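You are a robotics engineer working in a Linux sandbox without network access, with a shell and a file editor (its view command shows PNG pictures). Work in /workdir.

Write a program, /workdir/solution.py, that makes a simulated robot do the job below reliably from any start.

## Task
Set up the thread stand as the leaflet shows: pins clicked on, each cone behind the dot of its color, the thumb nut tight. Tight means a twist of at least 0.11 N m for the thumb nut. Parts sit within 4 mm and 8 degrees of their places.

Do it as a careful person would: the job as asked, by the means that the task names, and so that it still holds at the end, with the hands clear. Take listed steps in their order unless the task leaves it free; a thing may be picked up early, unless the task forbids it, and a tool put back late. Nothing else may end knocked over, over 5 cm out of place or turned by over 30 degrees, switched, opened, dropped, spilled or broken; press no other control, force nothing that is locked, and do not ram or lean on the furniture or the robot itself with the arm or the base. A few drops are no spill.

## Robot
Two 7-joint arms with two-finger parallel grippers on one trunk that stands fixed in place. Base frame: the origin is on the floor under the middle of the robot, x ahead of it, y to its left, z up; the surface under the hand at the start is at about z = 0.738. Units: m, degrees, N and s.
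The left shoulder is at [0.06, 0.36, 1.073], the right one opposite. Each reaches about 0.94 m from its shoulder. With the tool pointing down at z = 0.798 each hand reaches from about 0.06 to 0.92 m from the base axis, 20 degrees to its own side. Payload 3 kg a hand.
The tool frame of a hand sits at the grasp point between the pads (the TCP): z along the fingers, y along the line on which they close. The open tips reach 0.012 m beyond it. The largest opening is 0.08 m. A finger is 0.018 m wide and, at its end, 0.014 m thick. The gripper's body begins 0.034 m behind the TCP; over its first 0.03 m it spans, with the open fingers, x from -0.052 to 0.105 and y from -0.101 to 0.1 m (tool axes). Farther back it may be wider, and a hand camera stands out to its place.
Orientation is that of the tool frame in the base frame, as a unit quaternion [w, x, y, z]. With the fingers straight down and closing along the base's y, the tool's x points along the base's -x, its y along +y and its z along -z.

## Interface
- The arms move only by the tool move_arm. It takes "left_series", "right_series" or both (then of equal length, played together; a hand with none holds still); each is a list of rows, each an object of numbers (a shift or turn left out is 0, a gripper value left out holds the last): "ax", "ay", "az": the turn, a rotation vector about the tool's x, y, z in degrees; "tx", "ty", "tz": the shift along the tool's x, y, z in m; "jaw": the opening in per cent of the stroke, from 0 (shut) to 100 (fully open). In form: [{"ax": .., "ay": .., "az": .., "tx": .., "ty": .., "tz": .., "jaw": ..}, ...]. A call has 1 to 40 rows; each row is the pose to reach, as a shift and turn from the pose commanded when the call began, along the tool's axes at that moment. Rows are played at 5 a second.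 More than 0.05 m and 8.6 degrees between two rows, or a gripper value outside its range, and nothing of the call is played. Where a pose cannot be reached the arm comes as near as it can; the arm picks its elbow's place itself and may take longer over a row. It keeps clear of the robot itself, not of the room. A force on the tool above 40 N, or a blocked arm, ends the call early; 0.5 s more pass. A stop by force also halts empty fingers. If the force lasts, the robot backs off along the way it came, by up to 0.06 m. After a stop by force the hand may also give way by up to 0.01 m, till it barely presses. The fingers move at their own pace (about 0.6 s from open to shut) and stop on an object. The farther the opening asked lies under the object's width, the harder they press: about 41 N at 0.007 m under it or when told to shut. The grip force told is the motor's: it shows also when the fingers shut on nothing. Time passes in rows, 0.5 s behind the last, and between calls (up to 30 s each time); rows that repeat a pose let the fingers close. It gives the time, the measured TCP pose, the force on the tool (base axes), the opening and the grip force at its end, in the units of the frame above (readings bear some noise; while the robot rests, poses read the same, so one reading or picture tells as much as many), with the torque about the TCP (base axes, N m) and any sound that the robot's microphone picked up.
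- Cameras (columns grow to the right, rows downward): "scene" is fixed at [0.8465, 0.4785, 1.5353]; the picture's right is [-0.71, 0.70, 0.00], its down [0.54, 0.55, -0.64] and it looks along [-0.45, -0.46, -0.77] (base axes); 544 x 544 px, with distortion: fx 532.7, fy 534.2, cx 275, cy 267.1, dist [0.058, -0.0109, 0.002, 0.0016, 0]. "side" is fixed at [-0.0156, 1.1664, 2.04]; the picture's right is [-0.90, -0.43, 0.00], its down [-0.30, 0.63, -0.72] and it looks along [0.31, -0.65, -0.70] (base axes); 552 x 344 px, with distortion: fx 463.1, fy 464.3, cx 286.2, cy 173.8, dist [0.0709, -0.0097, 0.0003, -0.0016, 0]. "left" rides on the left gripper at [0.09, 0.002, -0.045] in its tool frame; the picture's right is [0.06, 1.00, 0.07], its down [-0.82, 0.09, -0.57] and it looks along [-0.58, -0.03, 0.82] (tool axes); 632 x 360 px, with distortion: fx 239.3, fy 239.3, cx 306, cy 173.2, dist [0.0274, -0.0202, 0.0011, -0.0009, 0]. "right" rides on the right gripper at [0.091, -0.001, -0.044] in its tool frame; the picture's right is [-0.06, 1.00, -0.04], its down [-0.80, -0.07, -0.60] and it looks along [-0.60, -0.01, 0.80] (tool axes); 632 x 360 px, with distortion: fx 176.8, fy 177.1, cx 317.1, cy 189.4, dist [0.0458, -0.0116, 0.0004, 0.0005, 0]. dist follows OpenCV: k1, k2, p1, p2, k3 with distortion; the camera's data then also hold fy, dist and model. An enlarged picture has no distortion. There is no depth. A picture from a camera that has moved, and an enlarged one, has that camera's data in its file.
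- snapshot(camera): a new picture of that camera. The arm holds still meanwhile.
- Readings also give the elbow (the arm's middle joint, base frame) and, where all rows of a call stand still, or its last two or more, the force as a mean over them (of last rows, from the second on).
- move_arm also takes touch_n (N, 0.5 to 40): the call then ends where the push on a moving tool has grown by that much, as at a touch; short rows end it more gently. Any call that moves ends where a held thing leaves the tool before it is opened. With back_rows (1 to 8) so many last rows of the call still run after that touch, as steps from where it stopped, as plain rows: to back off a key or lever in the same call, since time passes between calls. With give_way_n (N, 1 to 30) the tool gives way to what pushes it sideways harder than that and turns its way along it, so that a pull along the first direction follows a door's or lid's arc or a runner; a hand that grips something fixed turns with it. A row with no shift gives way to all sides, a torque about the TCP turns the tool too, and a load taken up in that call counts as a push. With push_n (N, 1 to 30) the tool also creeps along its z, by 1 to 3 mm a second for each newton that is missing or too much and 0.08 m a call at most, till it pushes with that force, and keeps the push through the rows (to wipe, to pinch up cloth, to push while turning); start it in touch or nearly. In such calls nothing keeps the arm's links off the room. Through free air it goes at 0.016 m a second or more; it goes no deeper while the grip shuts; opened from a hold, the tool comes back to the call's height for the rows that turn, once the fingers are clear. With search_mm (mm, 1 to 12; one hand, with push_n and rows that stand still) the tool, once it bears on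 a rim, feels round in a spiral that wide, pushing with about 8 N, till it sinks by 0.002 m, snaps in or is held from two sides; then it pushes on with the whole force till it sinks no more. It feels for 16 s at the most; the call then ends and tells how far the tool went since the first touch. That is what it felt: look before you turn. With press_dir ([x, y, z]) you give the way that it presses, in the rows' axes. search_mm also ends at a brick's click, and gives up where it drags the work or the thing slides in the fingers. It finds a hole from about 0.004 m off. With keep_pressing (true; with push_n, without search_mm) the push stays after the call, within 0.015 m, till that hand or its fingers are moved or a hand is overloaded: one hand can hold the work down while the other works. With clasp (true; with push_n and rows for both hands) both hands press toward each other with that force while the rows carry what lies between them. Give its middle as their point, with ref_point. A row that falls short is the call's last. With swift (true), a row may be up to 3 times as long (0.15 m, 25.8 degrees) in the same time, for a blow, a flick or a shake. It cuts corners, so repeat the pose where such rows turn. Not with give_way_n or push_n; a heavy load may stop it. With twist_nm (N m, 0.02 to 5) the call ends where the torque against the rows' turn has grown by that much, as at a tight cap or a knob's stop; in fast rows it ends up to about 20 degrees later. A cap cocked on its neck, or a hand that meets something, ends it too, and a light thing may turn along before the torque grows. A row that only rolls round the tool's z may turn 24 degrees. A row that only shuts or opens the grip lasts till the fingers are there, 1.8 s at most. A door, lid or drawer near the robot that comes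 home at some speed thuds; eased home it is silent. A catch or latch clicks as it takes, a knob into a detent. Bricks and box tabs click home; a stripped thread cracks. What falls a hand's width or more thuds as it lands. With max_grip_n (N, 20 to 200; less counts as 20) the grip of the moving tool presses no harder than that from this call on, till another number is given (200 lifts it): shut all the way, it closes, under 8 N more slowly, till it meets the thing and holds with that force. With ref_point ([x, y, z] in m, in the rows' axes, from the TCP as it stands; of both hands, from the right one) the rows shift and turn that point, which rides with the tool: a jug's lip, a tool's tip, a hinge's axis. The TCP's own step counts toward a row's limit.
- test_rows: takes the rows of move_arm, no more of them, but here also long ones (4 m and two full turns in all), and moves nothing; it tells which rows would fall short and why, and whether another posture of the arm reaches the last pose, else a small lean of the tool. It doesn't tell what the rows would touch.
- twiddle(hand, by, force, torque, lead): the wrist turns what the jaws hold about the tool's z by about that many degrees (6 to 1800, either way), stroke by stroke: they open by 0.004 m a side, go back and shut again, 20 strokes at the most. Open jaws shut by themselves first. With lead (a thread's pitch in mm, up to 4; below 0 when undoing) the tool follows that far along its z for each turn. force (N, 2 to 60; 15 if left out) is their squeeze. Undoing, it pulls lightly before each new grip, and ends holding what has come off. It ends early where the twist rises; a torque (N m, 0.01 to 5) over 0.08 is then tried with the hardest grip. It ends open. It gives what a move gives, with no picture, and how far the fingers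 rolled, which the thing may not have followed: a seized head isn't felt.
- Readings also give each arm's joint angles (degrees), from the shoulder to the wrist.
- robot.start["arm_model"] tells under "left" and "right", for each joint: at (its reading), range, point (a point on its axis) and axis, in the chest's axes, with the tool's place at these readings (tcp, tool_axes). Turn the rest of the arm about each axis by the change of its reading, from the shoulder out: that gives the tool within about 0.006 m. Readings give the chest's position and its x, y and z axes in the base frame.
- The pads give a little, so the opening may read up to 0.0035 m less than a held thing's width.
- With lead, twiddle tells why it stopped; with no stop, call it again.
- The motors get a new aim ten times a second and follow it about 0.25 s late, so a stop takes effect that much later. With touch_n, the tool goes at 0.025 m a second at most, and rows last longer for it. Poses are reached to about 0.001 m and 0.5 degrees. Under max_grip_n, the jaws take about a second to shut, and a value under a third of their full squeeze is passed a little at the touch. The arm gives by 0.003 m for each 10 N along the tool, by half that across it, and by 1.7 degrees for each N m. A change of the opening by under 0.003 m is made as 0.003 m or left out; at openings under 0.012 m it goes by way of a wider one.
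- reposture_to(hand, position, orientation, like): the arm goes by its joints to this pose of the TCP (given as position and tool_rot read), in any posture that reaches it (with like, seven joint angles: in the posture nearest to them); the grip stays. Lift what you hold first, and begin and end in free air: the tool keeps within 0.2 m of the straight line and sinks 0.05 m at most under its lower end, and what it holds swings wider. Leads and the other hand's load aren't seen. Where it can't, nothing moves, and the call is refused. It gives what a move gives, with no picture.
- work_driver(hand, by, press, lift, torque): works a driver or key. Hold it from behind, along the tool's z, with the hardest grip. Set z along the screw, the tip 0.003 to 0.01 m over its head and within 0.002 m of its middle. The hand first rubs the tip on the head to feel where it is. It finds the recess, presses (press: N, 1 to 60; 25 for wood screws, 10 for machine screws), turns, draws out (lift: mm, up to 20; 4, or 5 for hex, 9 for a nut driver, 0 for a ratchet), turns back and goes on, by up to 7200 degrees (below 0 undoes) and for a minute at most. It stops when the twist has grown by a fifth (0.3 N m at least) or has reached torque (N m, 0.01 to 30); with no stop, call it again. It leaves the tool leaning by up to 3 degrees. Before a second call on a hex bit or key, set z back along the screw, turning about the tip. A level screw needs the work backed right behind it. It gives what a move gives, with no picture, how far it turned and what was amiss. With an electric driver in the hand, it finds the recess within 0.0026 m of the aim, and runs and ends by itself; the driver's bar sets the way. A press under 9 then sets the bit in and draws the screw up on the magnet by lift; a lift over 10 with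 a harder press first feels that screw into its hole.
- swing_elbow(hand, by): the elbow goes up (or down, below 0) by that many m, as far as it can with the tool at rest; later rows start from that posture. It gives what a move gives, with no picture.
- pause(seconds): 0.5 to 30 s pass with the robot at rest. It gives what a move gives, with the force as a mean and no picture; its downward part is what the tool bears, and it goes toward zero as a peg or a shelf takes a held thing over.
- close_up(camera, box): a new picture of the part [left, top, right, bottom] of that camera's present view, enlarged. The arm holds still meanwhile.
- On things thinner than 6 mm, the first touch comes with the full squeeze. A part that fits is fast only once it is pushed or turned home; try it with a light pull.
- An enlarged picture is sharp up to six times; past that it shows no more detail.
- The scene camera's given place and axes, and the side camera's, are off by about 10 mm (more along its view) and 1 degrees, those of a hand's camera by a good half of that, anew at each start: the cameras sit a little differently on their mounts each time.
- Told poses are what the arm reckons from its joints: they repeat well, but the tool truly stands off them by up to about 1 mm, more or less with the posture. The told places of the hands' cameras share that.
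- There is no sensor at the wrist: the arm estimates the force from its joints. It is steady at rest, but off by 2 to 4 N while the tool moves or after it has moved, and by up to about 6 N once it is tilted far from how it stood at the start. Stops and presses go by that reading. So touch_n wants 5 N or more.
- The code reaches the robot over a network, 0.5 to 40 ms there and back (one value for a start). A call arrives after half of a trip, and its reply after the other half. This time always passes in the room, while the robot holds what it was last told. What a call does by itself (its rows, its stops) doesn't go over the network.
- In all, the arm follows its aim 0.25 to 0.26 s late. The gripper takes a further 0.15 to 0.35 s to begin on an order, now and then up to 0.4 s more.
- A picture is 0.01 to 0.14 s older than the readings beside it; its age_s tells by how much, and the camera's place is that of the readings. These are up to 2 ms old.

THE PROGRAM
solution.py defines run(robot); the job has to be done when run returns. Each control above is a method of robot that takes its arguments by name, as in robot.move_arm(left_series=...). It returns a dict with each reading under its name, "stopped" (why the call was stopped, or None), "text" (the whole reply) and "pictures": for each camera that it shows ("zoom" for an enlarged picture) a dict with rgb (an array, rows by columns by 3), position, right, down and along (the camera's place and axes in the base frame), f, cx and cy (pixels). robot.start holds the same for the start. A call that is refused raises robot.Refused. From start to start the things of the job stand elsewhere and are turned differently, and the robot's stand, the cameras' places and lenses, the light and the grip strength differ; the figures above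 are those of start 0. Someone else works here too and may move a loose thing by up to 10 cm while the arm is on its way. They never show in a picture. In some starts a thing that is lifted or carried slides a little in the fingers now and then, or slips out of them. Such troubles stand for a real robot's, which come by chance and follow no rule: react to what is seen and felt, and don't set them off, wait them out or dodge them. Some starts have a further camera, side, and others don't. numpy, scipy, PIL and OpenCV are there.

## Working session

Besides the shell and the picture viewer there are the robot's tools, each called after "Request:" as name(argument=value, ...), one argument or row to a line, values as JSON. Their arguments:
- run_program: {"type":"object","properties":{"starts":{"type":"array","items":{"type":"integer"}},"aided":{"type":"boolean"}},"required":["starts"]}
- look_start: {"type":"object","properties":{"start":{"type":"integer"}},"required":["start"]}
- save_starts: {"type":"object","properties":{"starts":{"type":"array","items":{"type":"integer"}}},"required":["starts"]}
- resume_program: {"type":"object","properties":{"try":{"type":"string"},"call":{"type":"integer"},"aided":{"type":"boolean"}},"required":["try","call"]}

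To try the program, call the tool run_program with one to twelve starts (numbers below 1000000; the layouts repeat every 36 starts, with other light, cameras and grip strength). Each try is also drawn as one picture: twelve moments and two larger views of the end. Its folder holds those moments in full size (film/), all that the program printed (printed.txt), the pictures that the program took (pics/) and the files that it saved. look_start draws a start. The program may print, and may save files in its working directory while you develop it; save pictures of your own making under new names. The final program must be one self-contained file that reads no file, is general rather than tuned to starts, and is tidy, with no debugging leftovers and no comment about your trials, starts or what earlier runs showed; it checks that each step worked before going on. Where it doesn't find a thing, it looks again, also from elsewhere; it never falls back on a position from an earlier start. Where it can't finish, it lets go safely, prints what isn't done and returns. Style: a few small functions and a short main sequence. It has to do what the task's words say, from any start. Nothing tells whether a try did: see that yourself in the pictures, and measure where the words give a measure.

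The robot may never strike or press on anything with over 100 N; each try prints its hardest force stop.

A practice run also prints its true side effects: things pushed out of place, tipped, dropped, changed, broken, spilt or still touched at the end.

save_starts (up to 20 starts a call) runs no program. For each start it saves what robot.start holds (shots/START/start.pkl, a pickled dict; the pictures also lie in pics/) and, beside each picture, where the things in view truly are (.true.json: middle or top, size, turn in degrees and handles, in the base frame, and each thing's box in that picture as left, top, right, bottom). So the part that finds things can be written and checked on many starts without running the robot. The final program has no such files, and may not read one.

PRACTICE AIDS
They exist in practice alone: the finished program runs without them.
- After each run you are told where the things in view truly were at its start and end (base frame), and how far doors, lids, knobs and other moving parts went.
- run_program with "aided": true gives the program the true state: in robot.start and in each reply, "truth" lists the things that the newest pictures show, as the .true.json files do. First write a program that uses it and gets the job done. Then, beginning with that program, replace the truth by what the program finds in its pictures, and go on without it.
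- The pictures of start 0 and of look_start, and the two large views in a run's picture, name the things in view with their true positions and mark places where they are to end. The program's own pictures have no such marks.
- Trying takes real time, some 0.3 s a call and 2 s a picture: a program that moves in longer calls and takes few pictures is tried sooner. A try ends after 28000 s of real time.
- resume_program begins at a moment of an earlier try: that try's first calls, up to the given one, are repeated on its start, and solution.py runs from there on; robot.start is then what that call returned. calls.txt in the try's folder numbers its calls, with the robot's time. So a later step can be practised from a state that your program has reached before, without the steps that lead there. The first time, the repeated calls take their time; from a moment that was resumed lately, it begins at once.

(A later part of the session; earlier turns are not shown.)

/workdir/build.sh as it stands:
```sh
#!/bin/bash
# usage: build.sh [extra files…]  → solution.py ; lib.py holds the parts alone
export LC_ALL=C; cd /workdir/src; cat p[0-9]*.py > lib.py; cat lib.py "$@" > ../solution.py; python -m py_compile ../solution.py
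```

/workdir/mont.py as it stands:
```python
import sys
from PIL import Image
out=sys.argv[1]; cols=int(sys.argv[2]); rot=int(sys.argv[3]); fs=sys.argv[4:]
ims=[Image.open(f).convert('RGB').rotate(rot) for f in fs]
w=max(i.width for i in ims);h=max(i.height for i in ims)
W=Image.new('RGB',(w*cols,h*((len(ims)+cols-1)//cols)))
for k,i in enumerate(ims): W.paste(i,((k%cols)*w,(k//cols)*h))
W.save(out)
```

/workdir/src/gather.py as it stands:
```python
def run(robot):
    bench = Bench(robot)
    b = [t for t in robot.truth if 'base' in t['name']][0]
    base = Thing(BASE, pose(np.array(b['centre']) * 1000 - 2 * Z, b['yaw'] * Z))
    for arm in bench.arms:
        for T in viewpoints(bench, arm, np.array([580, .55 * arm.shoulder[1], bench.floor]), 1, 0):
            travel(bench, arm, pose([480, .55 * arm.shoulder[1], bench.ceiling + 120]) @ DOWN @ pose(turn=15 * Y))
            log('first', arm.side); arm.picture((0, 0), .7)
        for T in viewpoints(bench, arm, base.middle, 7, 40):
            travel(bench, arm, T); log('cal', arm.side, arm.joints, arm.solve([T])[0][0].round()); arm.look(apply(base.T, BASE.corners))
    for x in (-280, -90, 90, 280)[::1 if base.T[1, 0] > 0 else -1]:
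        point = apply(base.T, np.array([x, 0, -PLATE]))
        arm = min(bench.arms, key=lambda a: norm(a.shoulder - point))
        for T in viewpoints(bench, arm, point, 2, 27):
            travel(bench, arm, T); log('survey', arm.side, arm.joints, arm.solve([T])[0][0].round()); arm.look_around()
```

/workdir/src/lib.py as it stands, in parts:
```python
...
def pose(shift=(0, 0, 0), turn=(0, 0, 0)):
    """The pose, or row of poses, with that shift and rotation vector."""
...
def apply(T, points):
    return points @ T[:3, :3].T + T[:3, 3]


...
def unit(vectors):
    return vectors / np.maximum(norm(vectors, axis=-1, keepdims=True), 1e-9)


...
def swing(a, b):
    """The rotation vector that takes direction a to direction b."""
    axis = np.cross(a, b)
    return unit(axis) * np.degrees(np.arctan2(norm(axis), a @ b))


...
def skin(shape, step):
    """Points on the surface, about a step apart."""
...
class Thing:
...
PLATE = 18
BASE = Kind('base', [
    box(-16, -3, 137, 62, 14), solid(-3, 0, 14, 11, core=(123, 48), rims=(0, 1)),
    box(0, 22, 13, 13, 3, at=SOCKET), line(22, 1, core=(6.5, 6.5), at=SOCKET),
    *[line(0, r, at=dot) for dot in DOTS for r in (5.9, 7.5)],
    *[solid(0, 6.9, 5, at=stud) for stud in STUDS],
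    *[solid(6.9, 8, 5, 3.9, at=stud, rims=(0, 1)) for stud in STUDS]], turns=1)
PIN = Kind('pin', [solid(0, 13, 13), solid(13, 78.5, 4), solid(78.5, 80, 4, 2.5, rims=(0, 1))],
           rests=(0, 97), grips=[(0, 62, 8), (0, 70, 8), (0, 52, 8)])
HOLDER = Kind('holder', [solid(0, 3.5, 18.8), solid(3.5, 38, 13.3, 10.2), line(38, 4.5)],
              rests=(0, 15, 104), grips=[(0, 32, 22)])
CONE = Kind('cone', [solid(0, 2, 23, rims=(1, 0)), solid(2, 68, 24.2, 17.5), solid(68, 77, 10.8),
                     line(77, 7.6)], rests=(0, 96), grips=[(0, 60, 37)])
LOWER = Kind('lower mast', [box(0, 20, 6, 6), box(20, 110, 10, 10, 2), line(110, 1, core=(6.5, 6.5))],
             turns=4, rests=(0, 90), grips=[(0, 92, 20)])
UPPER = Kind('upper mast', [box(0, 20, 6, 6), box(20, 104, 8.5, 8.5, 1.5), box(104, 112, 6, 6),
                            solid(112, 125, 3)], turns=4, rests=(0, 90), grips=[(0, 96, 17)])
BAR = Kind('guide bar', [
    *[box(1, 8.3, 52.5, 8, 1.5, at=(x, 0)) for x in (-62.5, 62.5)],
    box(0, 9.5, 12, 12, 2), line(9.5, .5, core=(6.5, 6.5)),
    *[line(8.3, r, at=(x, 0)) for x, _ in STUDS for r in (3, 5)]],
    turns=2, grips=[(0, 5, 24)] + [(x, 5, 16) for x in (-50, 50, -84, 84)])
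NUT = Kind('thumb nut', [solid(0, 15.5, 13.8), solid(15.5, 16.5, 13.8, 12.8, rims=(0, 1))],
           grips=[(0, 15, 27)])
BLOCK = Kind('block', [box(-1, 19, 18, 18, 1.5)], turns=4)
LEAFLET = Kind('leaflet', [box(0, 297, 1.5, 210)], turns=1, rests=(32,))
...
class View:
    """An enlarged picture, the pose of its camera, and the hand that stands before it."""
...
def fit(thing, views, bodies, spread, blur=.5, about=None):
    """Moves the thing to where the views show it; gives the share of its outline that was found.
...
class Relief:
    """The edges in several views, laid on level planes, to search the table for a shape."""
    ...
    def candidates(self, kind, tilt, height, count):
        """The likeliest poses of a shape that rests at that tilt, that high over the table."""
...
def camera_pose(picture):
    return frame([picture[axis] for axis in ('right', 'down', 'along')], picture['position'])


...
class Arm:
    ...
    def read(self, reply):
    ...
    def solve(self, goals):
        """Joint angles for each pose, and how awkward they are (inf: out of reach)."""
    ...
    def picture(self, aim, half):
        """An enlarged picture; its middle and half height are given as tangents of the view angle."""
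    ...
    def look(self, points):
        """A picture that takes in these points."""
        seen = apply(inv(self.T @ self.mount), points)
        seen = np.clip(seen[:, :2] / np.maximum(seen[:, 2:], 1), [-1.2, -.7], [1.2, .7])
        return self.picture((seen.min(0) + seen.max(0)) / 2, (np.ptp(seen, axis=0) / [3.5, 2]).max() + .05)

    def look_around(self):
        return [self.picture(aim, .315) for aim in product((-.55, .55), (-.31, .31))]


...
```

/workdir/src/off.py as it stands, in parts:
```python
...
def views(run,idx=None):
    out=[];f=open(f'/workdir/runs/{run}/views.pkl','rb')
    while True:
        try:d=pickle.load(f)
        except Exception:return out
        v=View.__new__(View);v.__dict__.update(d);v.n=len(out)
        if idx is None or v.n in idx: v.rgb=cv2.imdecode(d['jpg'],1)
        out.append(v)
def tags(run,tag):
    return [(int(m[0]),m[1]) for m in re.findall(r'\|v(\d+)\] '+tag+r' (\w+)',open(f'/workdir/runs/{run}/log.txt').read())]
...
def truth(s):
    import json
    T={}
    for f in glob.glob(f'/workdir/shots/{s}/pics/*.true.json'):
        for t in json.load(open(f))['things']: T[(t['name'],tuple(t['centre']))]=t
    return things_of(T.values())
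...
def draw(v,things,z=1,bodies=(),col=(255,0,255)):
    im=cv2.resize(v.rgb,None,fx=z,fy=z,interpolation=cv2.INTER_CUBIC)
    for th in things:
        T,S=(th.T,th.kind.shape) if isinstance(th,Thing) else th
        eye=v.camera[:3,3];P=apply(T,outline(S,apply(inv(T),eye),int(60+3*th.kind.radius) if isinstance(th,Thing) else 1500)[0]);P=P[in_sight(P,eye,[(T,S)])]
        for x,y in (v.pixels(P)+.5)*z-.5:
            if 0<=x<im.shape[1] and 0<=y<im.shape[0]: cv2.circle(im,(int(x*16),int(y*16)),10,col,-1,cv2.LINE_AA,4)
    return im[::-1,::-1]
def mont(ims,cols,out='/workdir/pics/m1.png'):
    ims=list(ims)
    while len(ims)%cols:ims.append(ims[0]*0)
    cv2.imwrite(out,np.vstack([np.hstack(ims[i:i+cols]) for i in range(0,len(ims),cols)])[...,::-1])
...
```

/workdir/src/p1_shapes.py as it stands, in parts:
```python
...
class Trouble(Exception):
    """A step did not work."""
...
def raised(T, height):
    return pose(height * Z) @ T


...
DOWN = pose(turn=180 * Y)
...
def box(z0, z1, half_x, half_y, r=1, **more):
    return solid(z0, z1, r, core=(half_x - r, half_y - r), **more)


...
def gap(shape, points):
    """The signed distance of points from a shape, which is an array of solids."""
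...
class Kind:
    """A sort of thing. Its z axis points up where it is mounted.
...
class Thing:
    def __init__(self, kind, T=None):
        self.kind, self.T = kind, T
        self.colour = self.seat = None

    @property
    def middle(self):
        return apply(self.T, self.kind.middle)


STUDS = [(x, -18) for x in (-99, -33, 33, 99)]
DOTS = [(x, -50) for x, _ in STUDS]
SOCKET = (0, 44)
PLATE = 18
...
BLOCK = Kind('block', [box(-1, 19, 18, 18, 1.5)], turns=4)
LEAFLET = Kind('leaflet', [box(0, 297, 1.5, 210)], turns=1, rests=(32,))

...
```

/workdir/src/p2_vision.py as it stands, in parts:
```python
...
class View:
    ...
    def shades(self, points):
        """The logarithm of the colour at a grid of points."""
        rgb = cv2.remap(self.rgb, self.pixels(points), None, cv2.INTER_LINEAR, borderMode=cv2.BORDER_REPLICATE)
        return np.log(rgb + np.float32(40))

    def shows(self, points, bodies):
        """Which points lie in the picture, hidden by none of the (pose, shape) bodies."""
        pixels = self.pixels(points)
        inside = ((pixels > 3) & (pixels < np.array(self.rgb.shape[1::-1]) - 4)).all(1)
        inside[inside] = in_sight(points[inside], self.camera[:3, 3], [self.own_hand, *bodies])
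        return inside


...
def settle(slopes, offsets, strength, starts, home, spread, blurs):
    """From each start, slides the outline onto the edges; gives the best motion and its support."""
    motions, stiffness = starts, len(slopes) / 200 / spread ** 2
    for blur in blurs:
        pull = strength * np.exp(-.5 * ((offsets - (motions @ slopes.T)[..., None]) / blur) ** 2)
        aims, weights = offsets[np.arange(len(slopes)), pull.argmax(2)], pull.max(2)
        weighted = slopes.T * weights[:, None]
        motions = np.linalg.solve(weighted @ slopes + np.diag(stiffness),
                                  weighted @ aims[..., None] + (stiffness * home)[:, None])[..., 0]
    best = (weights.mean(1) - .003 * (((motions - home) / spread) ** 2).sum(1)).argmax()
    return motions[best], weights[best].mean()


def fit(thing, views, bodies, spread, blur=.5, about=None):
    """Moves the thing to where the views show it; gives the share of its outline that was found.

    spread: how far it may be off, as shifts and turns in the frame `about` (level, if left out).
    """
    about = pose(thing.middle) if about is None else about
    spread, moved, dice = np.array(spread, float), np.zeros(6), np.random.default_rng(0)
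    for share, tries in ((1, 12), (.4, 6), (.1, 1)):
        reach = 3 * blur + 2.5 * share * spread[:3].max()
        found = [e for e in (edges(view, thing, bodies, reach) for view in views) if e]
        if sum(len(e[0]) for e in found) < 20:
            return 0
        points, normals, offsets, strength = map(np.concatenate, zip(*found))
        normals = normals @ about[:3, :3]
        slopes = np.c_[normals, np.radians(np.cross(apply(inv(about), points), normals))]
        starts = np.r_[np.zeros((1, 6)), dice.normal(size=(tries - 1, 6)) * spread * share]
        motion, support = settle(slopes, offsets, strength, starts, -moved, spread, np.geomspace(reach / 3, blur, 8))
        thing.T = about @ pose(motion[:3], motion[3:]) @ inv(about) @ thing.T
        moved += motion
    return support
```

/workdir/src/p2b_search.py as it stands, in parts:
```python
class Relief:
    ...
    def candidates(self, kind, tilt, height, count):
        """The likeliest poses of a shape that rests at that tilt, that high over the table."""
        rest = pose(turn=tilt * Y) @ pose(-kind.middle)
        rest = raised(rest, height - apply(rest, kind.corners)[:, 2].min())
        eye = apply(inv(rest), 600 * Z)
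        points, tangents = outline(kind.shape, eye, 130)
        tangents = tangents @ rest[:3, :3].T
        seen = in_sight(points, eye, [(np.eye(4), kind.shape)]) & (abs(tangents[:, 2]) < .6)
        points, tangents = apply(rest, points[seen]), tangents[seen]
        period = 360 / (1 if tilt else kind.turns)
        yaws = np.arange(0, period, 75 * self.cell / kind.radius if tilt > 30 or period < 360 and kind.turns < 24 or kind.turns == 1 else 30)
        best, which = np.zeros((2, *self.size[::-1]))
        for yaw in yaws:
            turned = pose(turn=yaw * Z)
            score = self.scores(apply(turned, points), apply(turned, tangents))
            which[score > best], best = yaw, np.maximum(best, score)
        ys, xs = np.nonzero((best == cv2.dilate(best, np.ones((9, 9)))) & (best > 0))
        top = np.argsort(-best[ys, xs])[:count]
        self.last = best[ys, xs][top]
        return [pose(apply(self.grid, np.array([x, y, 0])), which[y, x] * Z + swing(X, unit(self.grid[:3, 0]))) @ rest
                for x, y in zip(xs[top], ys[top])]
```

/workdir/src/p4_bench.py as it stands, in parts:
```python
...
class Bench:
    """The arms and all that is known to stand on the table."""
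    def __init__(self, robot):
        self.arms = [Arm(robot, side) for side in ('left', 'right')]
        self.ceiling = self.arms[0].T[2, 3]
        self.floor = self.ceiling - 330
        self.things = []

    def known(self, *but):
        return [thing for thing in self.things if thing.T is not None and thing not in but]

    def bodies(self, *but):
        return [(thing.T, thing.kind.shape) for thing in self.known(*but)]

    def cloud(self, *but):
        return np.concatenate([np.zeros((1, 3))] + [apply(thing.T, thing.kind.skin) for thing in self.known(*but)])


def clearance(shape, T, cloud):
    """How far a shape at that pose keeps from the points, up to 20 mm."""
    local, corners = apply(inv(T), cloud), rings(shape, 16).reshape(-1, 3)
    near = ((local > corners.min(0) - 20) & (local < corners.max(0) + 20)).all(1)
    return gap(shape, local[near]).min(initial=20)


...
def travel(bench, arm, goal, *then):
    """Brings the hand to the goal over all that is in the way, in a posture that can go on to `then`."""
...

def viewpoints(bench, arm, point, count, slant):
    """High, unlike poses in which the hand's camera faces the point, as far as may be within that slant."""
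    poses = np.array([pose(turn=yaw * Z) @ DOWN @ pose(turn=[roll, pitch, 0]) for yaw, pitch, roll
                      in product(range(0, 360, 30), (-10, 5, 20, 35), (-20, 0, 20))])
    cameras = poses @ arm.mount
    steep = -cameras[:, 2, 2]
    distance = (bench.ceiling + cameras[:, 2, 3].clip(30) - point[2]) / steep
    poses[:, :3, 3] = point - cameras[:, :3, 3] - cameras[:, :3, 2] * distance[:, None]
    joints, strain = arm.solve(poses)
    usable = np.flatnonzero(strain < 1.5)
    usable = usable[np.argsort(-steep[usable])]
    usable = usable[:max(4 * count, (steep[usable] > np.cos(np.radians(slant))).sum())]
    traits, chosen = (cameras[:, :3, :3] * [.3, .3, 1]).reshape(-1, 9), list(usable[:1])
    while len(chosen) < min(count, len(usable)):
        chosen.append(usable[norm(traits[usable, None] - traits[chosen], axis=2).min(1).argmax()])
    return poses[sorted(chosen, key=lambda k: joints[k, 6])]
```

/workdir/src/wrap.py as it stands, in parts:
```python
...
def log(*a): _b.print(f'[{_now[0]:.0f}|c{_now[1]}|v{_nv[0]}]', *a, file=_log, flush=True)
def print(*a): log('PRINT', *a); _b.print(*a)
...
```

```bash
cd /workdir/src && cat > t3.py <<'E'
from off import *
CAL=pickle.load(open('cal.pkl','rb'));OUT={}
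marks=BASE.skin[::40]
for s in(0,3,9,11,23,28):
    run=f'008_start{s}';V=views(run);B=[t for t in truth(s) if t.kind is BASE][0]
    for side in('left','right'):
        mount,base=CAL[s,side];vs=[V[j] for j,sd in tags(run,'cal') if sd==side and j<len(V)]
        for it in range(2):
            S=[];sups=[]
            for v in vs:
                b=Thing(BASE,v.camera@inv(v.camera@mount)@base);sups.append(fit(b,[v],[],[1,1,1,.3,.3,.3],blur=.4));S.append(b.T)
            def f(x):
                return 400*np.ravel([unit(apply(inv(v.camera@pose(x[:3],x[3:6]))@B.T@pose(x[6:9],x[9:]),marks))-unit(apply(inv(v.camera)@T,marks)) for v,T in zip(vs,S)])
            r=least_squares(f,np.zeros(12),loss='soft_l1',f_scale=.3);mount,base=pose(r.x[:3],r.x[3:6]),B.T@pose(r.x[6:9],r.x[9:])
        print(s,side[0],np.array(sups),r.x,r.fun.reshape(len(vs),-1).std(1))
        OUT[s,side]=mount,base
pickle.dump(OUT,open('cal2.pkl','wb'))
E
python t3.py
cat > t4.py <<'E'
from off import *
CAL=pickle.load(open('cal2.pkl','rb'))
for s in map(int,sys.argv[1:]):
    run=f'008_start{s}';V=views(run);TR=truth(s);vs=[V[j+k] for j,sd in tags(run,'survey') for k in range(4)]
    for v in vs:v.camera=v.camera@CAL[s,v.side][0]
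    B=CAL[s,'left'][1];area=pose(B[:3,3]-PLATE*Z,swing(X,unit(B[:3,0]*[1,1,0])))
    t=time.time();R=Relief(vs,area,2);print('start',s,'relief',round(time.time()-t,1))
    for kind in(PIN,HOLDER,CONE,LOWER,UPPER,BAR,NUT,BLOCK):
        for tilt in kind.rests[:2 if kind in(PIN,HOLDER) else 1]:
            t=time.time();C=R.candidates(kind,tilt,8*(kind is BAR),8 if kind in(PIN,HOLDER,CONE) else 4);t1=time.time()-t;o=[]
            for T,sc in zip(C,R.last):
                g=Thing(kind,T);sup=fit(g,vs,[(B,BASE.shape)],[1.5,1.5,1.5,2,2,3],blur=.7)
                d=min([norm(g.middle-x.middle) for x in TR if x.kind is kind]+[99])
                o.append(f'{sc:.2f}/{sup:.2f}'+(f'*{d:.1f}' if d<15 else ''))
            print(f'  {kind.name[:6]:6} {tilt:3}',' '.join(o),f'({t1:.1f},{time.time()-t:.1f})')
E
python t4.py 0 3 > /tmp/a & python t4.py 23 28 >/tmp/b; wait; cat /tmp/a /tmp/b
```

```text
0 l [0.7  0.7  0.72 0.54 0.68 0.69 0.56] [ -1.56   2.4  -11.59  -0.03  -0.24  -0.29   0.04   0.3    0.21   0.03  -0.08   0.75] [0.04 0.09 0.07 0.07 0.2  0.2  0.09]
0 r [0.53 0.7  0.72 0.56 0.5  0.73 0.67] [-0.39 -2.77 -6.76 -0.48  0.29 -0.8   0.57 -0.29  0.14  0.14 -0.19  1.14] [0.23 0.22 0.14 0.23 0.12 0.25 0.09]
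3 l [0.71 0.66 0.55 0.72 0.6  0.64 0.66] [-0.46 -2.42  0.9  -0.57  0.06 -0.07  1.26 -0.23  0.17 -0.14  0.04  0.06] [0.05 0.04 0.08 0.08 0.08 0.09 0.09]
3 r [0.55 0.45 0.63 0.74 0.59 0.56 0.55] [-3.8   6.47 -4.84  0.19 -0.04  0.92  0.83  0.47  0.17  0.04  0.07  0.09] [0.04 0.09 0.05 0.11 0.14 0.09 0.03]
9 l [0.42 0.62 0.42 0.67 0.46 0.44 0.44] [-3.03  2.41 -0.88  0.28  0.12 -0.61 -0.24  1.24 -1.71  0.23  0.02  0.22] [0.13 0.21 0.14 0.07 0.16 0.1  0.15]
9 r [0.54 0.6  0.59 0.58 0.62] [ 0.38 -3.3   1.97 -0.63  0.16 -0.15  0.76  0.8  -0.51  0.08 -0.02 -0.34] [0.06 0.04 0.06 0.07 0.06]
11 l [0.55 0.59 0.58 0.47 0.7  0.52 0.46] [ 2.47 -1.24  8.93  0.53  0.11  0.96 -0.02 -0.1  -0.02 -0.   -0.09 -0.14] [0.08 0.08 0.07 0.08 0.1  0.1  0.05]
11 r [0.59 0.66 0.55 0.66 0.48 0.47 0.59] [ 2.26  8.19 -0.2   0.06  0.18 -0.26  0.15 -0.02  0.14  0.09 -0.01  0.52] [0.04 0.08 0.02 0.08 0.07 0.07 0.05]
23 l [0.68 0.62 0.51 0.59 0.63 0.67 0.62] [ 3.39 -1.96 10.36 -0.11 -0.35  0.16  0.09 -0.32 -0.38 -0.    0.01 -0.22] [0.03 0.07 0.05 0.06 0.06 0.04 0.05]
23 r [0.54 0.43 0.37 0.51 0.42 0.59 0.55] [-1.3   0.92  2.56  0.19 -0.03  0.57  0.29 -0.51 -0.85  0.12  0.06 -0.37] [0.05 0.08 0.21 0.09 0.15 0.12 0.15]
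28 l [0.65 0.55 0.39 0.65 0.57 0.63 0.43] [ 7.31  5.   -3.   -0.49 -0.13  0.74  0.68 -0.77  0.23  0.03 -0.02 -0.05] [0.16 0.08 0.11 0.09 0.15 0.07 0.1 ]
28 r [0.55 0.6  0.46 0.6  0.66 0.67 0.46] [-0.08 -9.27  5.23 -0.14 -0.24 -0.41 -0.85  0.15  0.08  0.1   0.1   0.2 ] [0.09 0.16 0.19 0.22 0.08 0.24 0.23]
start 0 relief 2.0
  pin      0 0.19/0.39*3.5 0.19/0.39*4.2 0.19/0.44*3.2 0.16/0.23 0.11/0.16 0.11/0.17 0.10/0.14 0.10/0.11 (0.3,1.2)
  pin     97 0.15/0.38*2.4 0.11/0.19 0.11/0.15 0.11/0.16 0.11/0.21 0.11/0.13 0.11/0.16 0.11/0.13 (1.5,2.4)
  holder   0 0.26/0.40*3.2 0.24/0.45*5.0 0.19/0.43*2.8 0.17/0.22 0.17/0.38*3.8 0.13/0.16 0.13/0.22 0.13/0.24 (0.1,0.9)
  holder  15 0.19/0.26*4.5 0.18/0.25 0.18/0.30*6.4 0.15/0.30*4.5 0.14/0.18 0.14/0.22 0.14/0.22 0.13/0.25*7.4 (0.2,1.0)
  cone     0 0.31/0.57*2.0 0.30/0.55*1.1 0.28/0.56*1.0 0.26/0.59*1.5 0.09/0.16 0.09/0.20 0.07/0.18 0.07/0.15 (0.2,1.1)
  lower    0 0.22/0.45*3.3 0.12/0.14 0.12/0.18 0.11/0.13 (0.5,0.9)
  upper    0 0.12/0.31 0.11/0.12 0.10/0.11 0.09/0.12 (0.6,0.9)
  guide    0 0.12/0.32*3.5 0.07/0.19 0.06/0.17 0.06/0.24 (2.0,2.7)
  thumb    0 0.31/0.49 0.20/0.30 0.20/0.35 0.19/0.36 (0.0,0.4)
  block    0 0.23/0.48 0.22/0.44 0.17/0.26 0.15/0.36 (0.2,0.6)
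start 3 relief 1.9
  pin      0 0.30/0.65*1.8 0.25/0.53*0.8 0.25/0.50*2.3 0.21/0.33 0.14/0.20 0.13/0.18 0.13/0.24 0.13/0.17 (0.2,1.1)
  pin     97 0.25/0.49*1.4 0.15/0.21 0.14/0.18 0.13/0.17 0.13/0.19 0.12/0.16 0.12/0.16 0.12/0.25 (1.4,2.3)
  holder   0 0.35/0.66*0.6 0.31/0.59*2.1 0.30/0.69*1.5 0.21/0.30 0.15/0.36*4.5 0.14/0.25 0.14/0.24 0.13/0.25 (0.1,0.8)
  holder  15 0.28/0.44*4.4 0.24/0.45*5.5 0.20/0.42*3.4 0.19/0.27 0.18/0.53*3.8 0.17/0.26 0.15/0.25 0.15/0.23 (0.2,1.0)
  cone     0 0.31/0.63*2.4 0.31/0.63*1.6 0.26/0.63*1.6 0.26/0.64*1.7 0.11/0.19 0.09/0.20 0.09/0.19 0.08/0.21 (0.2,1.0)
  lower    0 0.23/0.62*1.2 0.14/0.15 0.13/0.32 0.13/0.19 (0.5,0.9)
  upper    0 0.20/0.39 0.15/0.51*0.6 0.11/0.14 0.10/0.15 (0.6,1.0)
  guide    0 0.17/0.47*1.9 0.10/0.17 0.09/0.24 0.09/0.10 (2.2,2.9)
  thumb    0 0.33/0.65 0.32/0.50 0.31/0.45 0.30/0.44 (0.0,0.4)
  block    0 0.33/0.56 0.25/0.63 0.20/0.27 0.19/0.31 (0.3,0.6)
start 23 relief 2.0
  pin      0 0.26/0.63*1.4 0.24/0.27 0.17/0.20 0.15/0.14 0.14/0.10 0.14/0.20 0.12/0.06 0.12/0.16 (0.3,1.1)
  pin     97 0.24/0.49*0.6 0.23/0.55*1.0 0.20/0.50*1.2 0.15/0.18 0.14/0.24 0.13/0.27*13.6 0.12/0.15 0.12/0.21 (1.5,2.3)
  holder   0 0.27/0.53*1.1 0.25/0.56*1.1 0.24/0.50*1.1 0.23/0.49*0.8 0.22/0.24 0.17/0.83 0.13/0.21 0.12/0.24 (0.1,0.8)
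  holder  15 0.19/0.24 0.18/0.29*4.4 0.18/0.43*6.6 0.17/0.25*7.3 0.16/0.35*1.9 0.16/0.26 0.15/0.22 0.15/0.20 (0.2,0.9)
  cone     0 0.31/0.70*1.2 0.31/0.69*2.0 0.30/0.74*0.9 0.25/0.74*1.5 0.11/0.20 0.09/0.18 0.09/0.17 0.08/0.18 (0.2,1.0)
  lower    0 0.21/0.53*2.1 0.13/0.26 0.12/0.13 0.12/0.13 (0.5,0.8)
  upper    0 0.16/0.33 0.14/0.43*1.4 0.09/0.18 0.09/0.11 (0.6,1.0)
  guide    0 0.18/0.54*2.0 0.11/0.12 0.08/0.24 0.08/0.05 (2.1,2.8)
  thumb    0 0.39/0.63 0.29/0.36 0.26/0.50 0.23/0.29 (0.0,0.3)
  block    0 0.21/0.60 0.20/0.30 0.19/0.27 0.18/0.29 (0.3,0.6)
start 28 relief 1.9
  pin      0 0.25/0.33 0.22/0.73*1.1 0.21/0.71*1.5 0.11/0.09 0.11/0.19 0.11/0.02 0.11/0.15 0.11/0.14 (0.3,1.1)
  pin     97 0.23/0.53*0.9 0.21/0.59*1.2 0.13/0.35 0.12/0.19 0.11/0.32 0.11/0.10 0.11/0.26 0.10/0.17 (1.5,2.2)
  holder   0 0.29/0.64*0.7 0.24/0.58*1.3 0.19/0.25 0.16/0.53*1.3 0.15/0.40*4.3 0.14/0.27 0.13/0.29 0.12/0.21 (0.1,0.8)
  holder  15 0.19/0.41*3.5 0.17/0.23 0.16/0.54*1.8 0.16/0.31*6.6 0.14/0.25 0.14/0.28 0.13/0.22 0.13/0.32 (0.2,1.0)
  cone     0 0.31/0.65*1.1 0.30/0.64*1.5 0.29/0.65*1.6 0.26/0.58*1.9 0.09/0.19 0.08/0.26 0.08/0.11 0.08/0.28 (0.2,1.0)
  lower    0 0.24/0.62*0.9 0.16/0.35 0.13/0.16 0.11/0.14 (0.5,0.9)
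  upper    0 0.16/0.55*1.0 0.14/0.36 0.09/0.19 0.08/0.12 (0.6,1.0)
  guide    0 0.15/0.66*0.6 0.12/0.46 0.09/0.08 0.09/0.25 (2.1,2.8)
  thumb    0 0.38/0.74 0.21/0.46 0.21/0.00 0.19/0.36 (0.0,0.3)
  block    0 0.21/0.61 0.18/0.59 0.14/0.42 0.14/0.28 (0.2,0.8)
```

```bash
cd /workdir/src && cat > t5.py <<'E'
from off import *
CAL=pickle.load(open('cal.pkl','rb'));ims=[]
for s in(0,3,23,28):
    run=f'008_start{s}';V=views(run);TR=truth(s);vs=[V[j+k] for j,sd in tags(run,'survey') for k in range(4)]
    for v in vs:v.camera=v.camera@CAL[s,v.side][0]
    B=CAL[s,'left'][1];area=pose(B[:3,3]-PLATE*Z,swing(X,unit(B[:3,0]*[1,1,0])))
    R=Relief(vs,area,4);t=time.time();C=R.candidates(LEAFLET,32,-6,4);res=[]
    for T,sc in zip(C,R.last):
        g=Thing(LEAFLET,T);fit(g,vs,[],[6,6,4,2,2,1],blur=1.5,about=pose(g.T[:3,3]));sup=fit(g,vs,[],[2,2,2,1,1,1],blur=1,about=pose(g.T[:3,3]));res.append((sup,g))
        L=inv(area)@g.T;print(s,round(sc,2),round(sup,2),L[:3,3],Rotation.from_matrix(L[:3,:3]).as_euler('ZYX',degrees=True),round(time.time()-t,1))
    g=max(res,key=lambda r:r[0])[1]
    p=pickle.load(open(f'../shots/{s}/start.pkl','rb'))['pictures']['scene'];K=np.array([[p['f'],0,p['cx']],[0,p['f'],p['cy']],Z]);p['rgb']=cv2.undistort(p['rgb'],K,p['dist'])
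    ims.append(draw(View(p,camera_pose(p),None),[g,Thing(BASE,B)])[::-1,::-1])
mont(ims,4)
E
python t5.py
```

```text
Traceback (most recent call last):
  File "/workdir/src/t5.py", line 11, in <module>
    g=max(res,key=lambda r:r[0])[1]
      ~~~^^^^^^^^^^^^^^^^^^^^^^^
ValueError: max() iterable argument is empty
```

View /workdir/pics/m1.png

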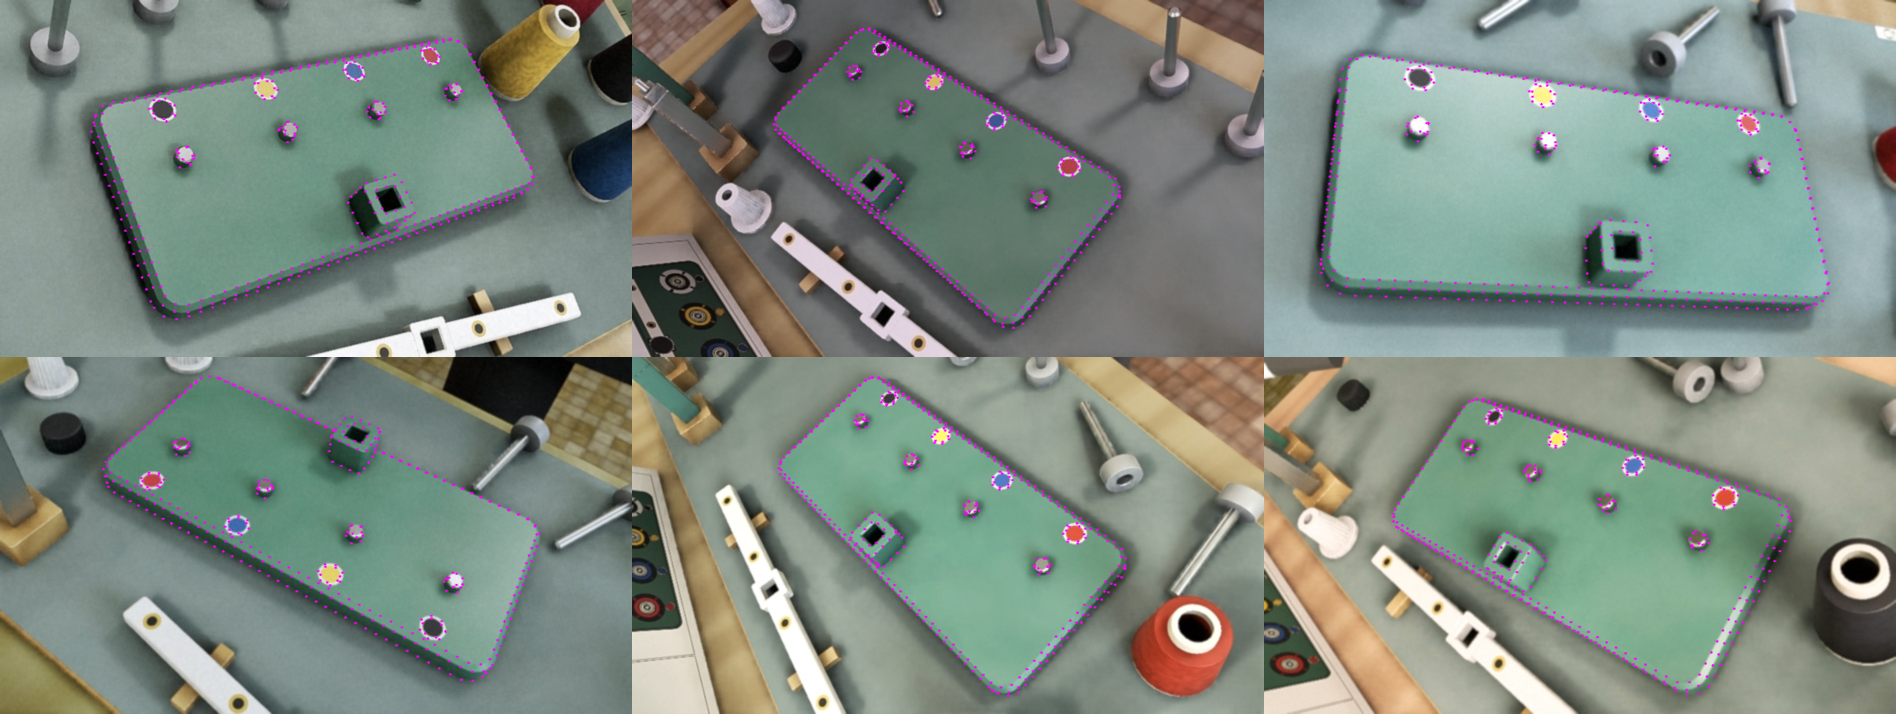

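```bash
cd /workdir/src && cat > t6.py <<'E'
from off import *
ims=[]
for s in(0,):
    run=f'008_start{s}';V=views(run)
    for j,sd in tags(run,'survey'):
        im=np.vstack([np.hstack([V[j].rgb,V[j+2].rgb]),np.hstack([V[j+1].rgb,V[j+3].rgb])]);ims.append(cv2.resize(im,(480,271),interpolation=cv2.INTER_AREA)[::-1,::-1])
mont(ims,4)
E
python t6.py; cd ..; python mont.py pics/m2.png 3 0 $(for s in 1 2 5; do ls shots/$s/pics/*scene.png; done)
```

```text
(no output)
```

View /workdir/pics/m1.png

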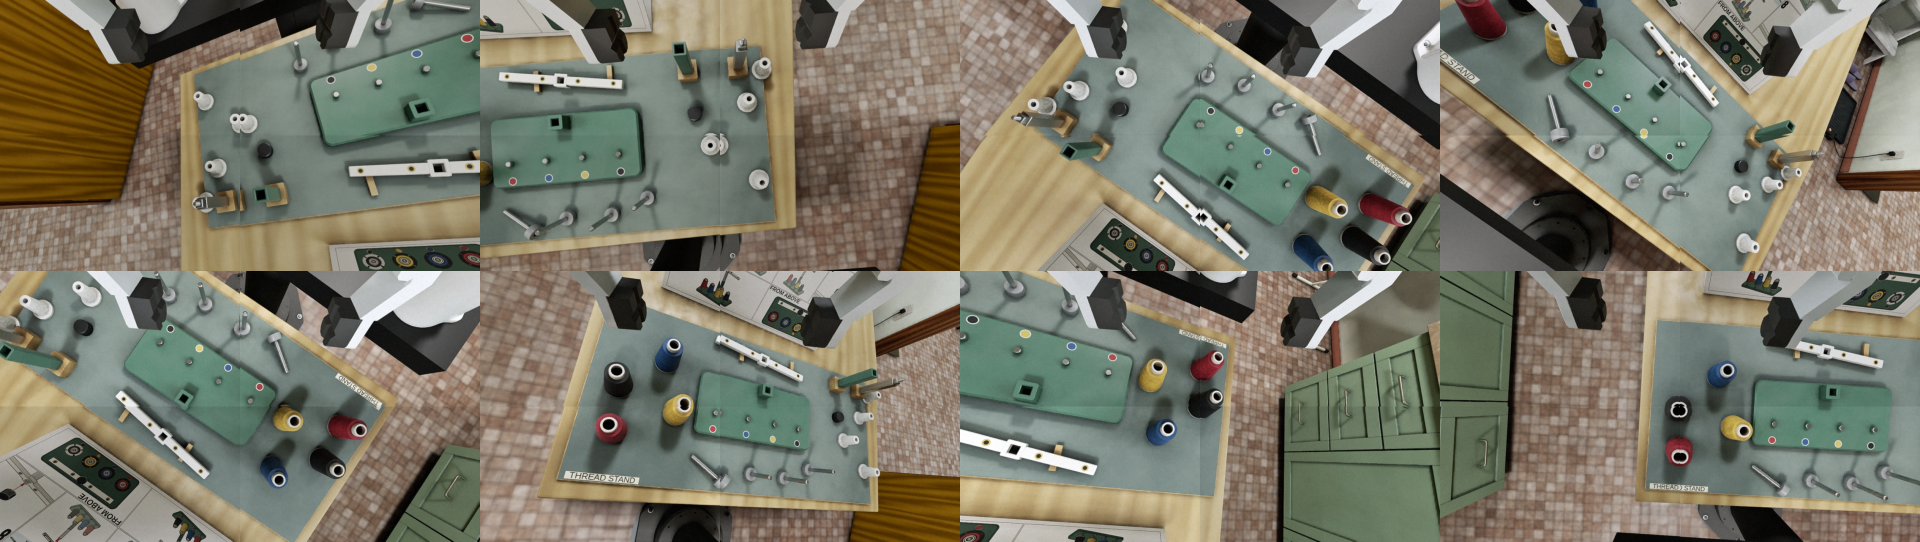

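View /workdir/pics/m2.png

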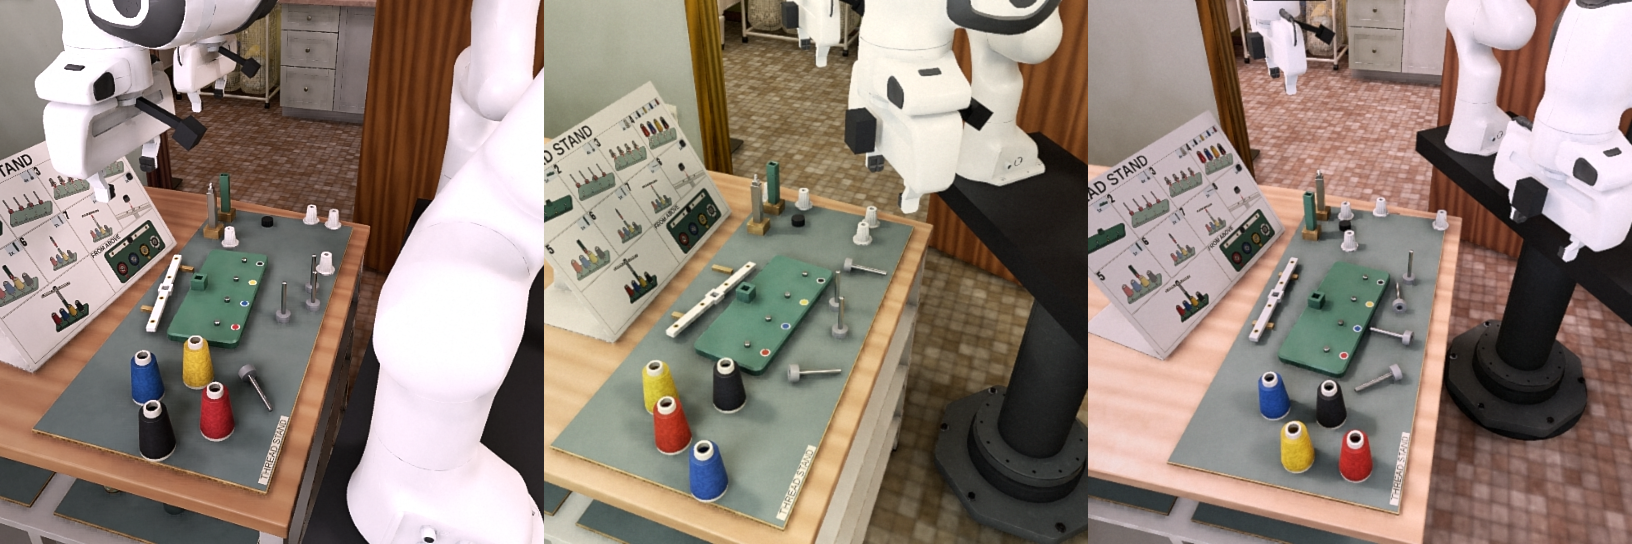

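```bash
cd /workdir/src && cat > t7.py <<'E'
from off import *
for s,U in((2,[(105,82),(187,210),(68,343)]),(5,[(125,112),(197,233),(77,359)]),(3,[(131,135),(196,257),(63,363)]),(9,[(70,119),(161,233),(71,382)])):
    p=pickle.load(open(f'../shots/{s}/start.pkl','rb'))['pictures']['scene'];K=np.array([[p['f'],0,p['cx']],[0,p['fy'],p['cy']],Z]);u=cv2.undistortPoints(np.array(U,float)[:,None],K,p['dist'])[:,0]
    B=[t for t in truth(s) if t.kind is BASE][0];C=camera_pose(p)
    def f(x):
        q=apply(inv(C)@pose([x[0],x[1],B.T[2,3]-22],x[2]*Z)@pose(turn=x[3]*Y),np.array([[0,-x[4]/2,x[5]],[0,-x[4]/2,0],[0,x[4]/2,0]]));return (q[:,:2]/q[:,2:]-u).ravel()*500
    print(s,least_squares(f,[*B.T[:2,3]+[200,0],0,30,420,297]).x)
E
python t7.py; sed -i 's/abs(tangents\[:, 2\]) < .6/abs(tangents[:, 2]) < .9/' p2b_search.py; ../build.sh gather.py wrap.py; python t5.py
```

```text
2 [ 828.67 -191.56  -36.96   29.96  438.5   304.21]
5 [843.76 -58.81 -49.44  27.37 415.61 301.96]
3 [ 830.93 -102.51  -51.28   29.93  428.95  299.37]
9 [709.74 584.88   8.8   30.35 427.65 301.11]
0 0.05 0.27 [-54.09 -64.93  -3.53] [87.4  32.49  0.37] 2.7
0 0.05 0.3 [ 74.21 -63.35  -0.6 ] [90.05 32.05  0.5 ] 3.3
0 0.05 0.28 [-119.77  -59.58   -0.4 ] [87.54 31.51 -2.63] 3.8
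0 0.05 0.35 [-36.65 229.89  -6.99] [-92.65  32.23   3.63] 4.2
3 0.06 0.32 [ 59.07 -72.31  -3.53] [90.72 33.54  0.96] 2.5
3 0.06 0.29 [-72.46  74.65  -4.42] [-93.25  30.85   0.9 ] 2.9
3 0.06 0.79 [-79.66 193.2   -3.21] [85.55 29.47 -0.04] 3.2
3 0.05 0.28 [-39.39  72.5   -4.18] [-93.15  30.86   1.  ] 3.6
23 0.06 0.83 [ 59.23 204.21  -2.16] [73.98 29.79 -0.25] 2.7
23 0.05 0.26 [ 58.52 208.67  -7.44] [-112.42   31.65    1.64] 3.0
23 0.05 0.27 [-62.71 -61.12  -3.74] [89.69 31.64 -0.01] 3.4
23 0.04 0.57 [ 51.44 170.94  -7.86] [81.99 29.56  3.3 ] 3.6
28 0.07 0.77 [ 73.23 177.    -1.96] [79.57 29.65  0.6 ] 2.5
28 0.05 0.46 [ 68.38 144.28  -4.11] [80.37 30.69  0.51] 2.7
28 0.05 0.47 [-337.14   84.46   11.4 ] [-10.47  33.45  -1.21] 2.9
28 0.05 0.32 [-151.39 -160.5     0.4 ] [79.76 31.91  0.91] 3.3
```

```bash
cd /workdir/src && python - <<'E'
s=open('p1_shapes.py').read()
s=s.replace("LEAFLET = Kind('leaflet', [box(0, 297, 1.5, 210)], turns=1, rests=(32,))","LEAFLET = Kind('leaflet', [box(0, 302, 1.5, 213)], turns=1, rests=(30,))")
s=s.replace("""        self.colour = self.seat = None
""","""        self.colour = self.seat = None
        self.support = 0
""").replace("""        return apply(self.T, self.kind.middle)
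""","""        return apply(self.T, self.kind.middle)

    @property
    def corners(self):
        return apply(self.T, self.kind.corners)
""")
open('p1_shapes.py','w').write(s)
s=open('p2_vision.py').read()
s=s.replace("""        if sum(len(e[0]) for e in found) < 20:
            return 0
""","""        if not found:
            thing.support = 0
            break
""").replace("motion, support = settle(slopes, offsets, strength, starts, -moved, spread, np.geomspace(reach / 3, blur, 8))","blurs = np.geomspace(reach / 3, blur, 8)\n        motion, thing.support = settle(slopes, offsets, strength, starts, -moved, spread, blurs)").replace("    return support\n","    return thing.support\n").replace("return motions[best], weights[best].mean()","return motions[best], weights[best].sum() / max(len(slopes), 60)")
open('p2_vision.py','w').write(s)
s=open('p4_bench.py').read()
s=s[:s.index('def viewpoints')]+'''def viewpoints(bench, arm, point, count, slant, aside=0):
    """High, unlike poses from which the camera has the point that far aside of its picture's middle."""
    poses = np.array([pose(turn=yaw * Z) @ DOWN @ pose(turn=[roll, pitch, 0]) for yaw, pitch, roll
                      in product(range(0, 360, 30), (-10, 5, 20, 35), (-20, 0, 20))])
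    cameras = poses @ arm.mount
    rays = cameras[:, :3, :3] @ unit(Z + aside * X)
    distance = (point[2] - bench.ceiling - cameras[:, 2, 3].clip(30)) / rays[:, 2]
    poses[:, :3, 3] = point - cameras[:, :3, 3] - rays * distance[:, None]
    usable = np.flatnonzero(arm.solve(poses)[1] < 1.5)
    usable = usable[np.argsort(rays[usable, 2])]
    usable = usable[:max(4 * count, (-rays[usable, 2] > np.cos(np.radians(slant))).sum())]
    traits, chosen = np.c_[rays, .4 * poses[:, :3, 0]], list(usable[:1])
    while len(chosen) < min(count, len(usable)):
        chosen.append(usable[norm(traits[usable, None] - traits[chosen], axis=2).min(1).argmax()])
    return list(poses[chosen])


def tour(bench, arm, poses):
    """Yields at each of the poses that the hand gets to, in an order that spares the wrist."""
    wrists = arm.solve([arm.T, *poses])[0][:, 6]
    for k in np.argsort(wrists[1:] * np.sign(wrists.mean() - wrists[0])):
        try:
            travel(bench, arm, poses[k])
        except arm.robot.Refused:
            continue
        yield


'''
s=s.replace("        self.things = []\n","""        self.things = [Thing(kind) for kind in (BASE, LEAFLET, BLOCK, BLOCK, *[PIN, HOLDER, CONE] * 4,
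                                                LOWER, UPPER, BAR, NUT)]
        self.base = self.things[0]
        self.workers = []
""")
open('p4_bench.py','w').write(s)
E
cat > p5_find.py <<'E'
# ---------------------------------------------------------------- finding things

SEEN = .36      # the share of its outline by which a thing counts as seen


def spot_base(arm, near):
    """The base as the camera sees it from where the hand is, and the view; None if it isn't there."""
    relief = Relief([arm.picture((0, 0), .7)], pose(near, 90 * Z), 4)
    for T in relief.candidates(BASE, 0, 2, 5):
        view = arm.look(apply(T, BASE.corners))
        ways = [Thing(BASE, T @ pose(turn=turn * Z)) for turn in (0, 180)]
        for base in ways:
            fit(base, [view], [], (3, 3, 12, .5, .5, 1.5), .8, pose(T[:3, 3], swing(Z, (view.camera - T)[:3, 3])))
            fit(base, [view], [], (1, 1, 2, 1, 1, 1))
        base = max(ways, key=lambda way: way.support)
        if base.support > SEEN:
            return base, view
    return None


def find_base(bench):
    """Looks down from one place after another until the base shows."""
    for x, out, arm in product((480, 600, 380), (.5, 1.3), bench.arms):
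        y = out * arm.shoulder[1]
        for _ in tour(bench, arm, [pose([x, y, bench.ceiling + 100]) @ DOWN @ pose(turn=15 * Y)]):
            if sighting := spot_base(arm, [x + 100, y, bench.floor]):
                bench.base.T = sighting[0].T
                return
    raise Trouble('the base was not found')


def calibrate(bench, arm):
    """Finds how the camera truly sits on the hand, from views of the base; tells whether they agree."""
    first, marks = bench.base.T, BASE.skin[::40]
    stations = [T for aside in (-.6, .6) for T in viewpoints(bench, arm, first[:3, 3], 4, 38, aside)]
    sightings = [s for _ in tour(bench, arm, stations) if (s := spot_base(arm, first[:3, 3] - PLATE * Z))]
    if len(sightings) < 5:
        return False

    def expected(x, view):
        return inv(view.camera @ pose(x[:3], x[3:6])) @ first @ pose(x[6:9], x[9:])

    def misses(x):
        return 400 * np.ravel([unit(apply(expected(x, view), marks)) - unit(apply(inv(view.camera) @ base.T, marks))
                               for base, view in sightings])

    for _ in range(3):
        best = least_squares(misses, np.zeros(12), loss='soft_l1', f_scale=.3)
        for base, view in sightings:
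            base.T = view.camera @ expected(best.x, view)
            fit(base, [view], [], (1, 1, 1, .3, .3, .3))
    if best.fun.std() > .6 or np.percentile([base.support for base, _ in sightings], 25) < SEEN:
        return False
    arm.mount = arm.mount @ pose(best.x[:3], best.x[3:6])
    bench.base.T = upright(first @ pose(best.x[6:9], best.x[9:]))
    bench.floor = bench.base.T[2, 3] - PLATE
    return True


def upright(T, about=(0, 0, 0)):
    """The pose, tipped about a point of its own until its z axis is plumb."""
    return T @ pose(about, swing(Z, T[2, :3])) @ inv(pose(about))


def refit(bench, thing, views, spread=1.5, blur=.7):
    """Fits a loose thing; tells whether it was seen."""
    turn = 60 * spread / thing.kind.radius
    fit(thing, views, bench.bodies(thing), (spread, spread, 1.5, 2, 2, turn), blur)
    if thing.T[2, 2] > .997 and thing.kind is not BAR:
        thing.T = upright(thing.T, thing.kind.middle)
    return thing.support > SEEN


def colour(views, points, bodies):
    """The middling shade of these points, in the views that show them."""
    return np.median(np.concatenate([view.shades(points[None])[0, view.shows(points, bodies)] for view in views]), 0)


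def search(bench, views, area, heights):
    """Finds the things whose place is unknown: the best fits that overlap nothing else."""
    missing, guesses = [thing for thing in bench.things if thing.T is None], []
    fine, coarse = Relief(views, area, 2), Relief(views, area, 4)
    for kind, height in product(dict.fromkeys(thing.kind for thing in missing), heights):
        relief, count = coarse if kind is LEAFLET else fine, 4 + sum(t.kind is kind for t in bench.things)
        for tilt in kind.rests:
            for T in relief.candidates(kind, tilt, height + {BAR: 6, LEAFLET: -3, BASE: 2}.get(kind, 0), count):
                guess = Thing(kind, T)
                if clearance(kind.shape, T, bench.cloud()) > -6 and refit(bench, guess, views, relief.cell):
                    guesses.append(guess)
    for guess in sorted(guesses, key=lambda guess: -guess.support):
        for thing in missing:
            if thing.T is None and thing.kind is guess.kind and not overlaps(bench, guess):
                thing.T, thing.support = guess.T, guess.support
    bench.guesses = guesses


def overlaps(bench, thing):
    points = apply(thing.T, thing.kind.skin)
    return any((gap(shape, apply(inv(T), points)) < 1).mean() > .12 for T, shape in bench.bodies(thing))


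def survey(bench):
    """Looks over the whole table, from more and more places, until every thing is found."""
    area = raised(bench.base.T, -PLATE) @ pose(turn=Z * 180 * (bench.base.T[0, 1] < 0))
    for count, slant in ((2, 25), (3, 35), (4, 30)):
        views = []
        for point in apply(area, np.array([(260, 0, 0), (0, -40, 0), (0, 200, 0), (-260, 0, 0)])):
            arm = min(bench.workers, key=lambda arm: norm(arm.shoulder - point))
            for _ in tour(bench, arm, viewpoints(bench, arm, point, count, slant)):
                views += arm.look_around()
        search(bench, views, area, [0])
        if len(bench.known()) == len(bench.things):
            return


E
cat > gather.py <<'E'
def run(robot):
    bench = Bench(robot)
    find_base(bench)
    for arm in sorted(bench.arms, key=lambda a: norm(a.shoulder - bench.base.middle)):
        log('cal', arm.side)
        if norm(arm.shoulder - bench.base.middle) < 930 and (calibrate(bench, arm) or print('recal') or calibrate(bench, arm)):
            bench.workers.append(arm)
    log('survey x')
    survey(bench)
    log('end x', [(t.kind.name, round(float(t.support), 2)) for t in bench.things])
    _pk.dump(dict(things=[(t.kind.name, t.T, t.support) for t in bench.things], guesses=[(t.kind.name, t.T, t.support) for t in bench.guesses], mounts={a.side: a.mount for a in bench.workers}), open('scene.pkl', 'wb'))
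E
../build.sh gather.py wrap.py; (while sleep 5; do free -m | awk 'NR==2{print $3}'; done > /tmp/mem.txt &)
```

```text
(no output)
```

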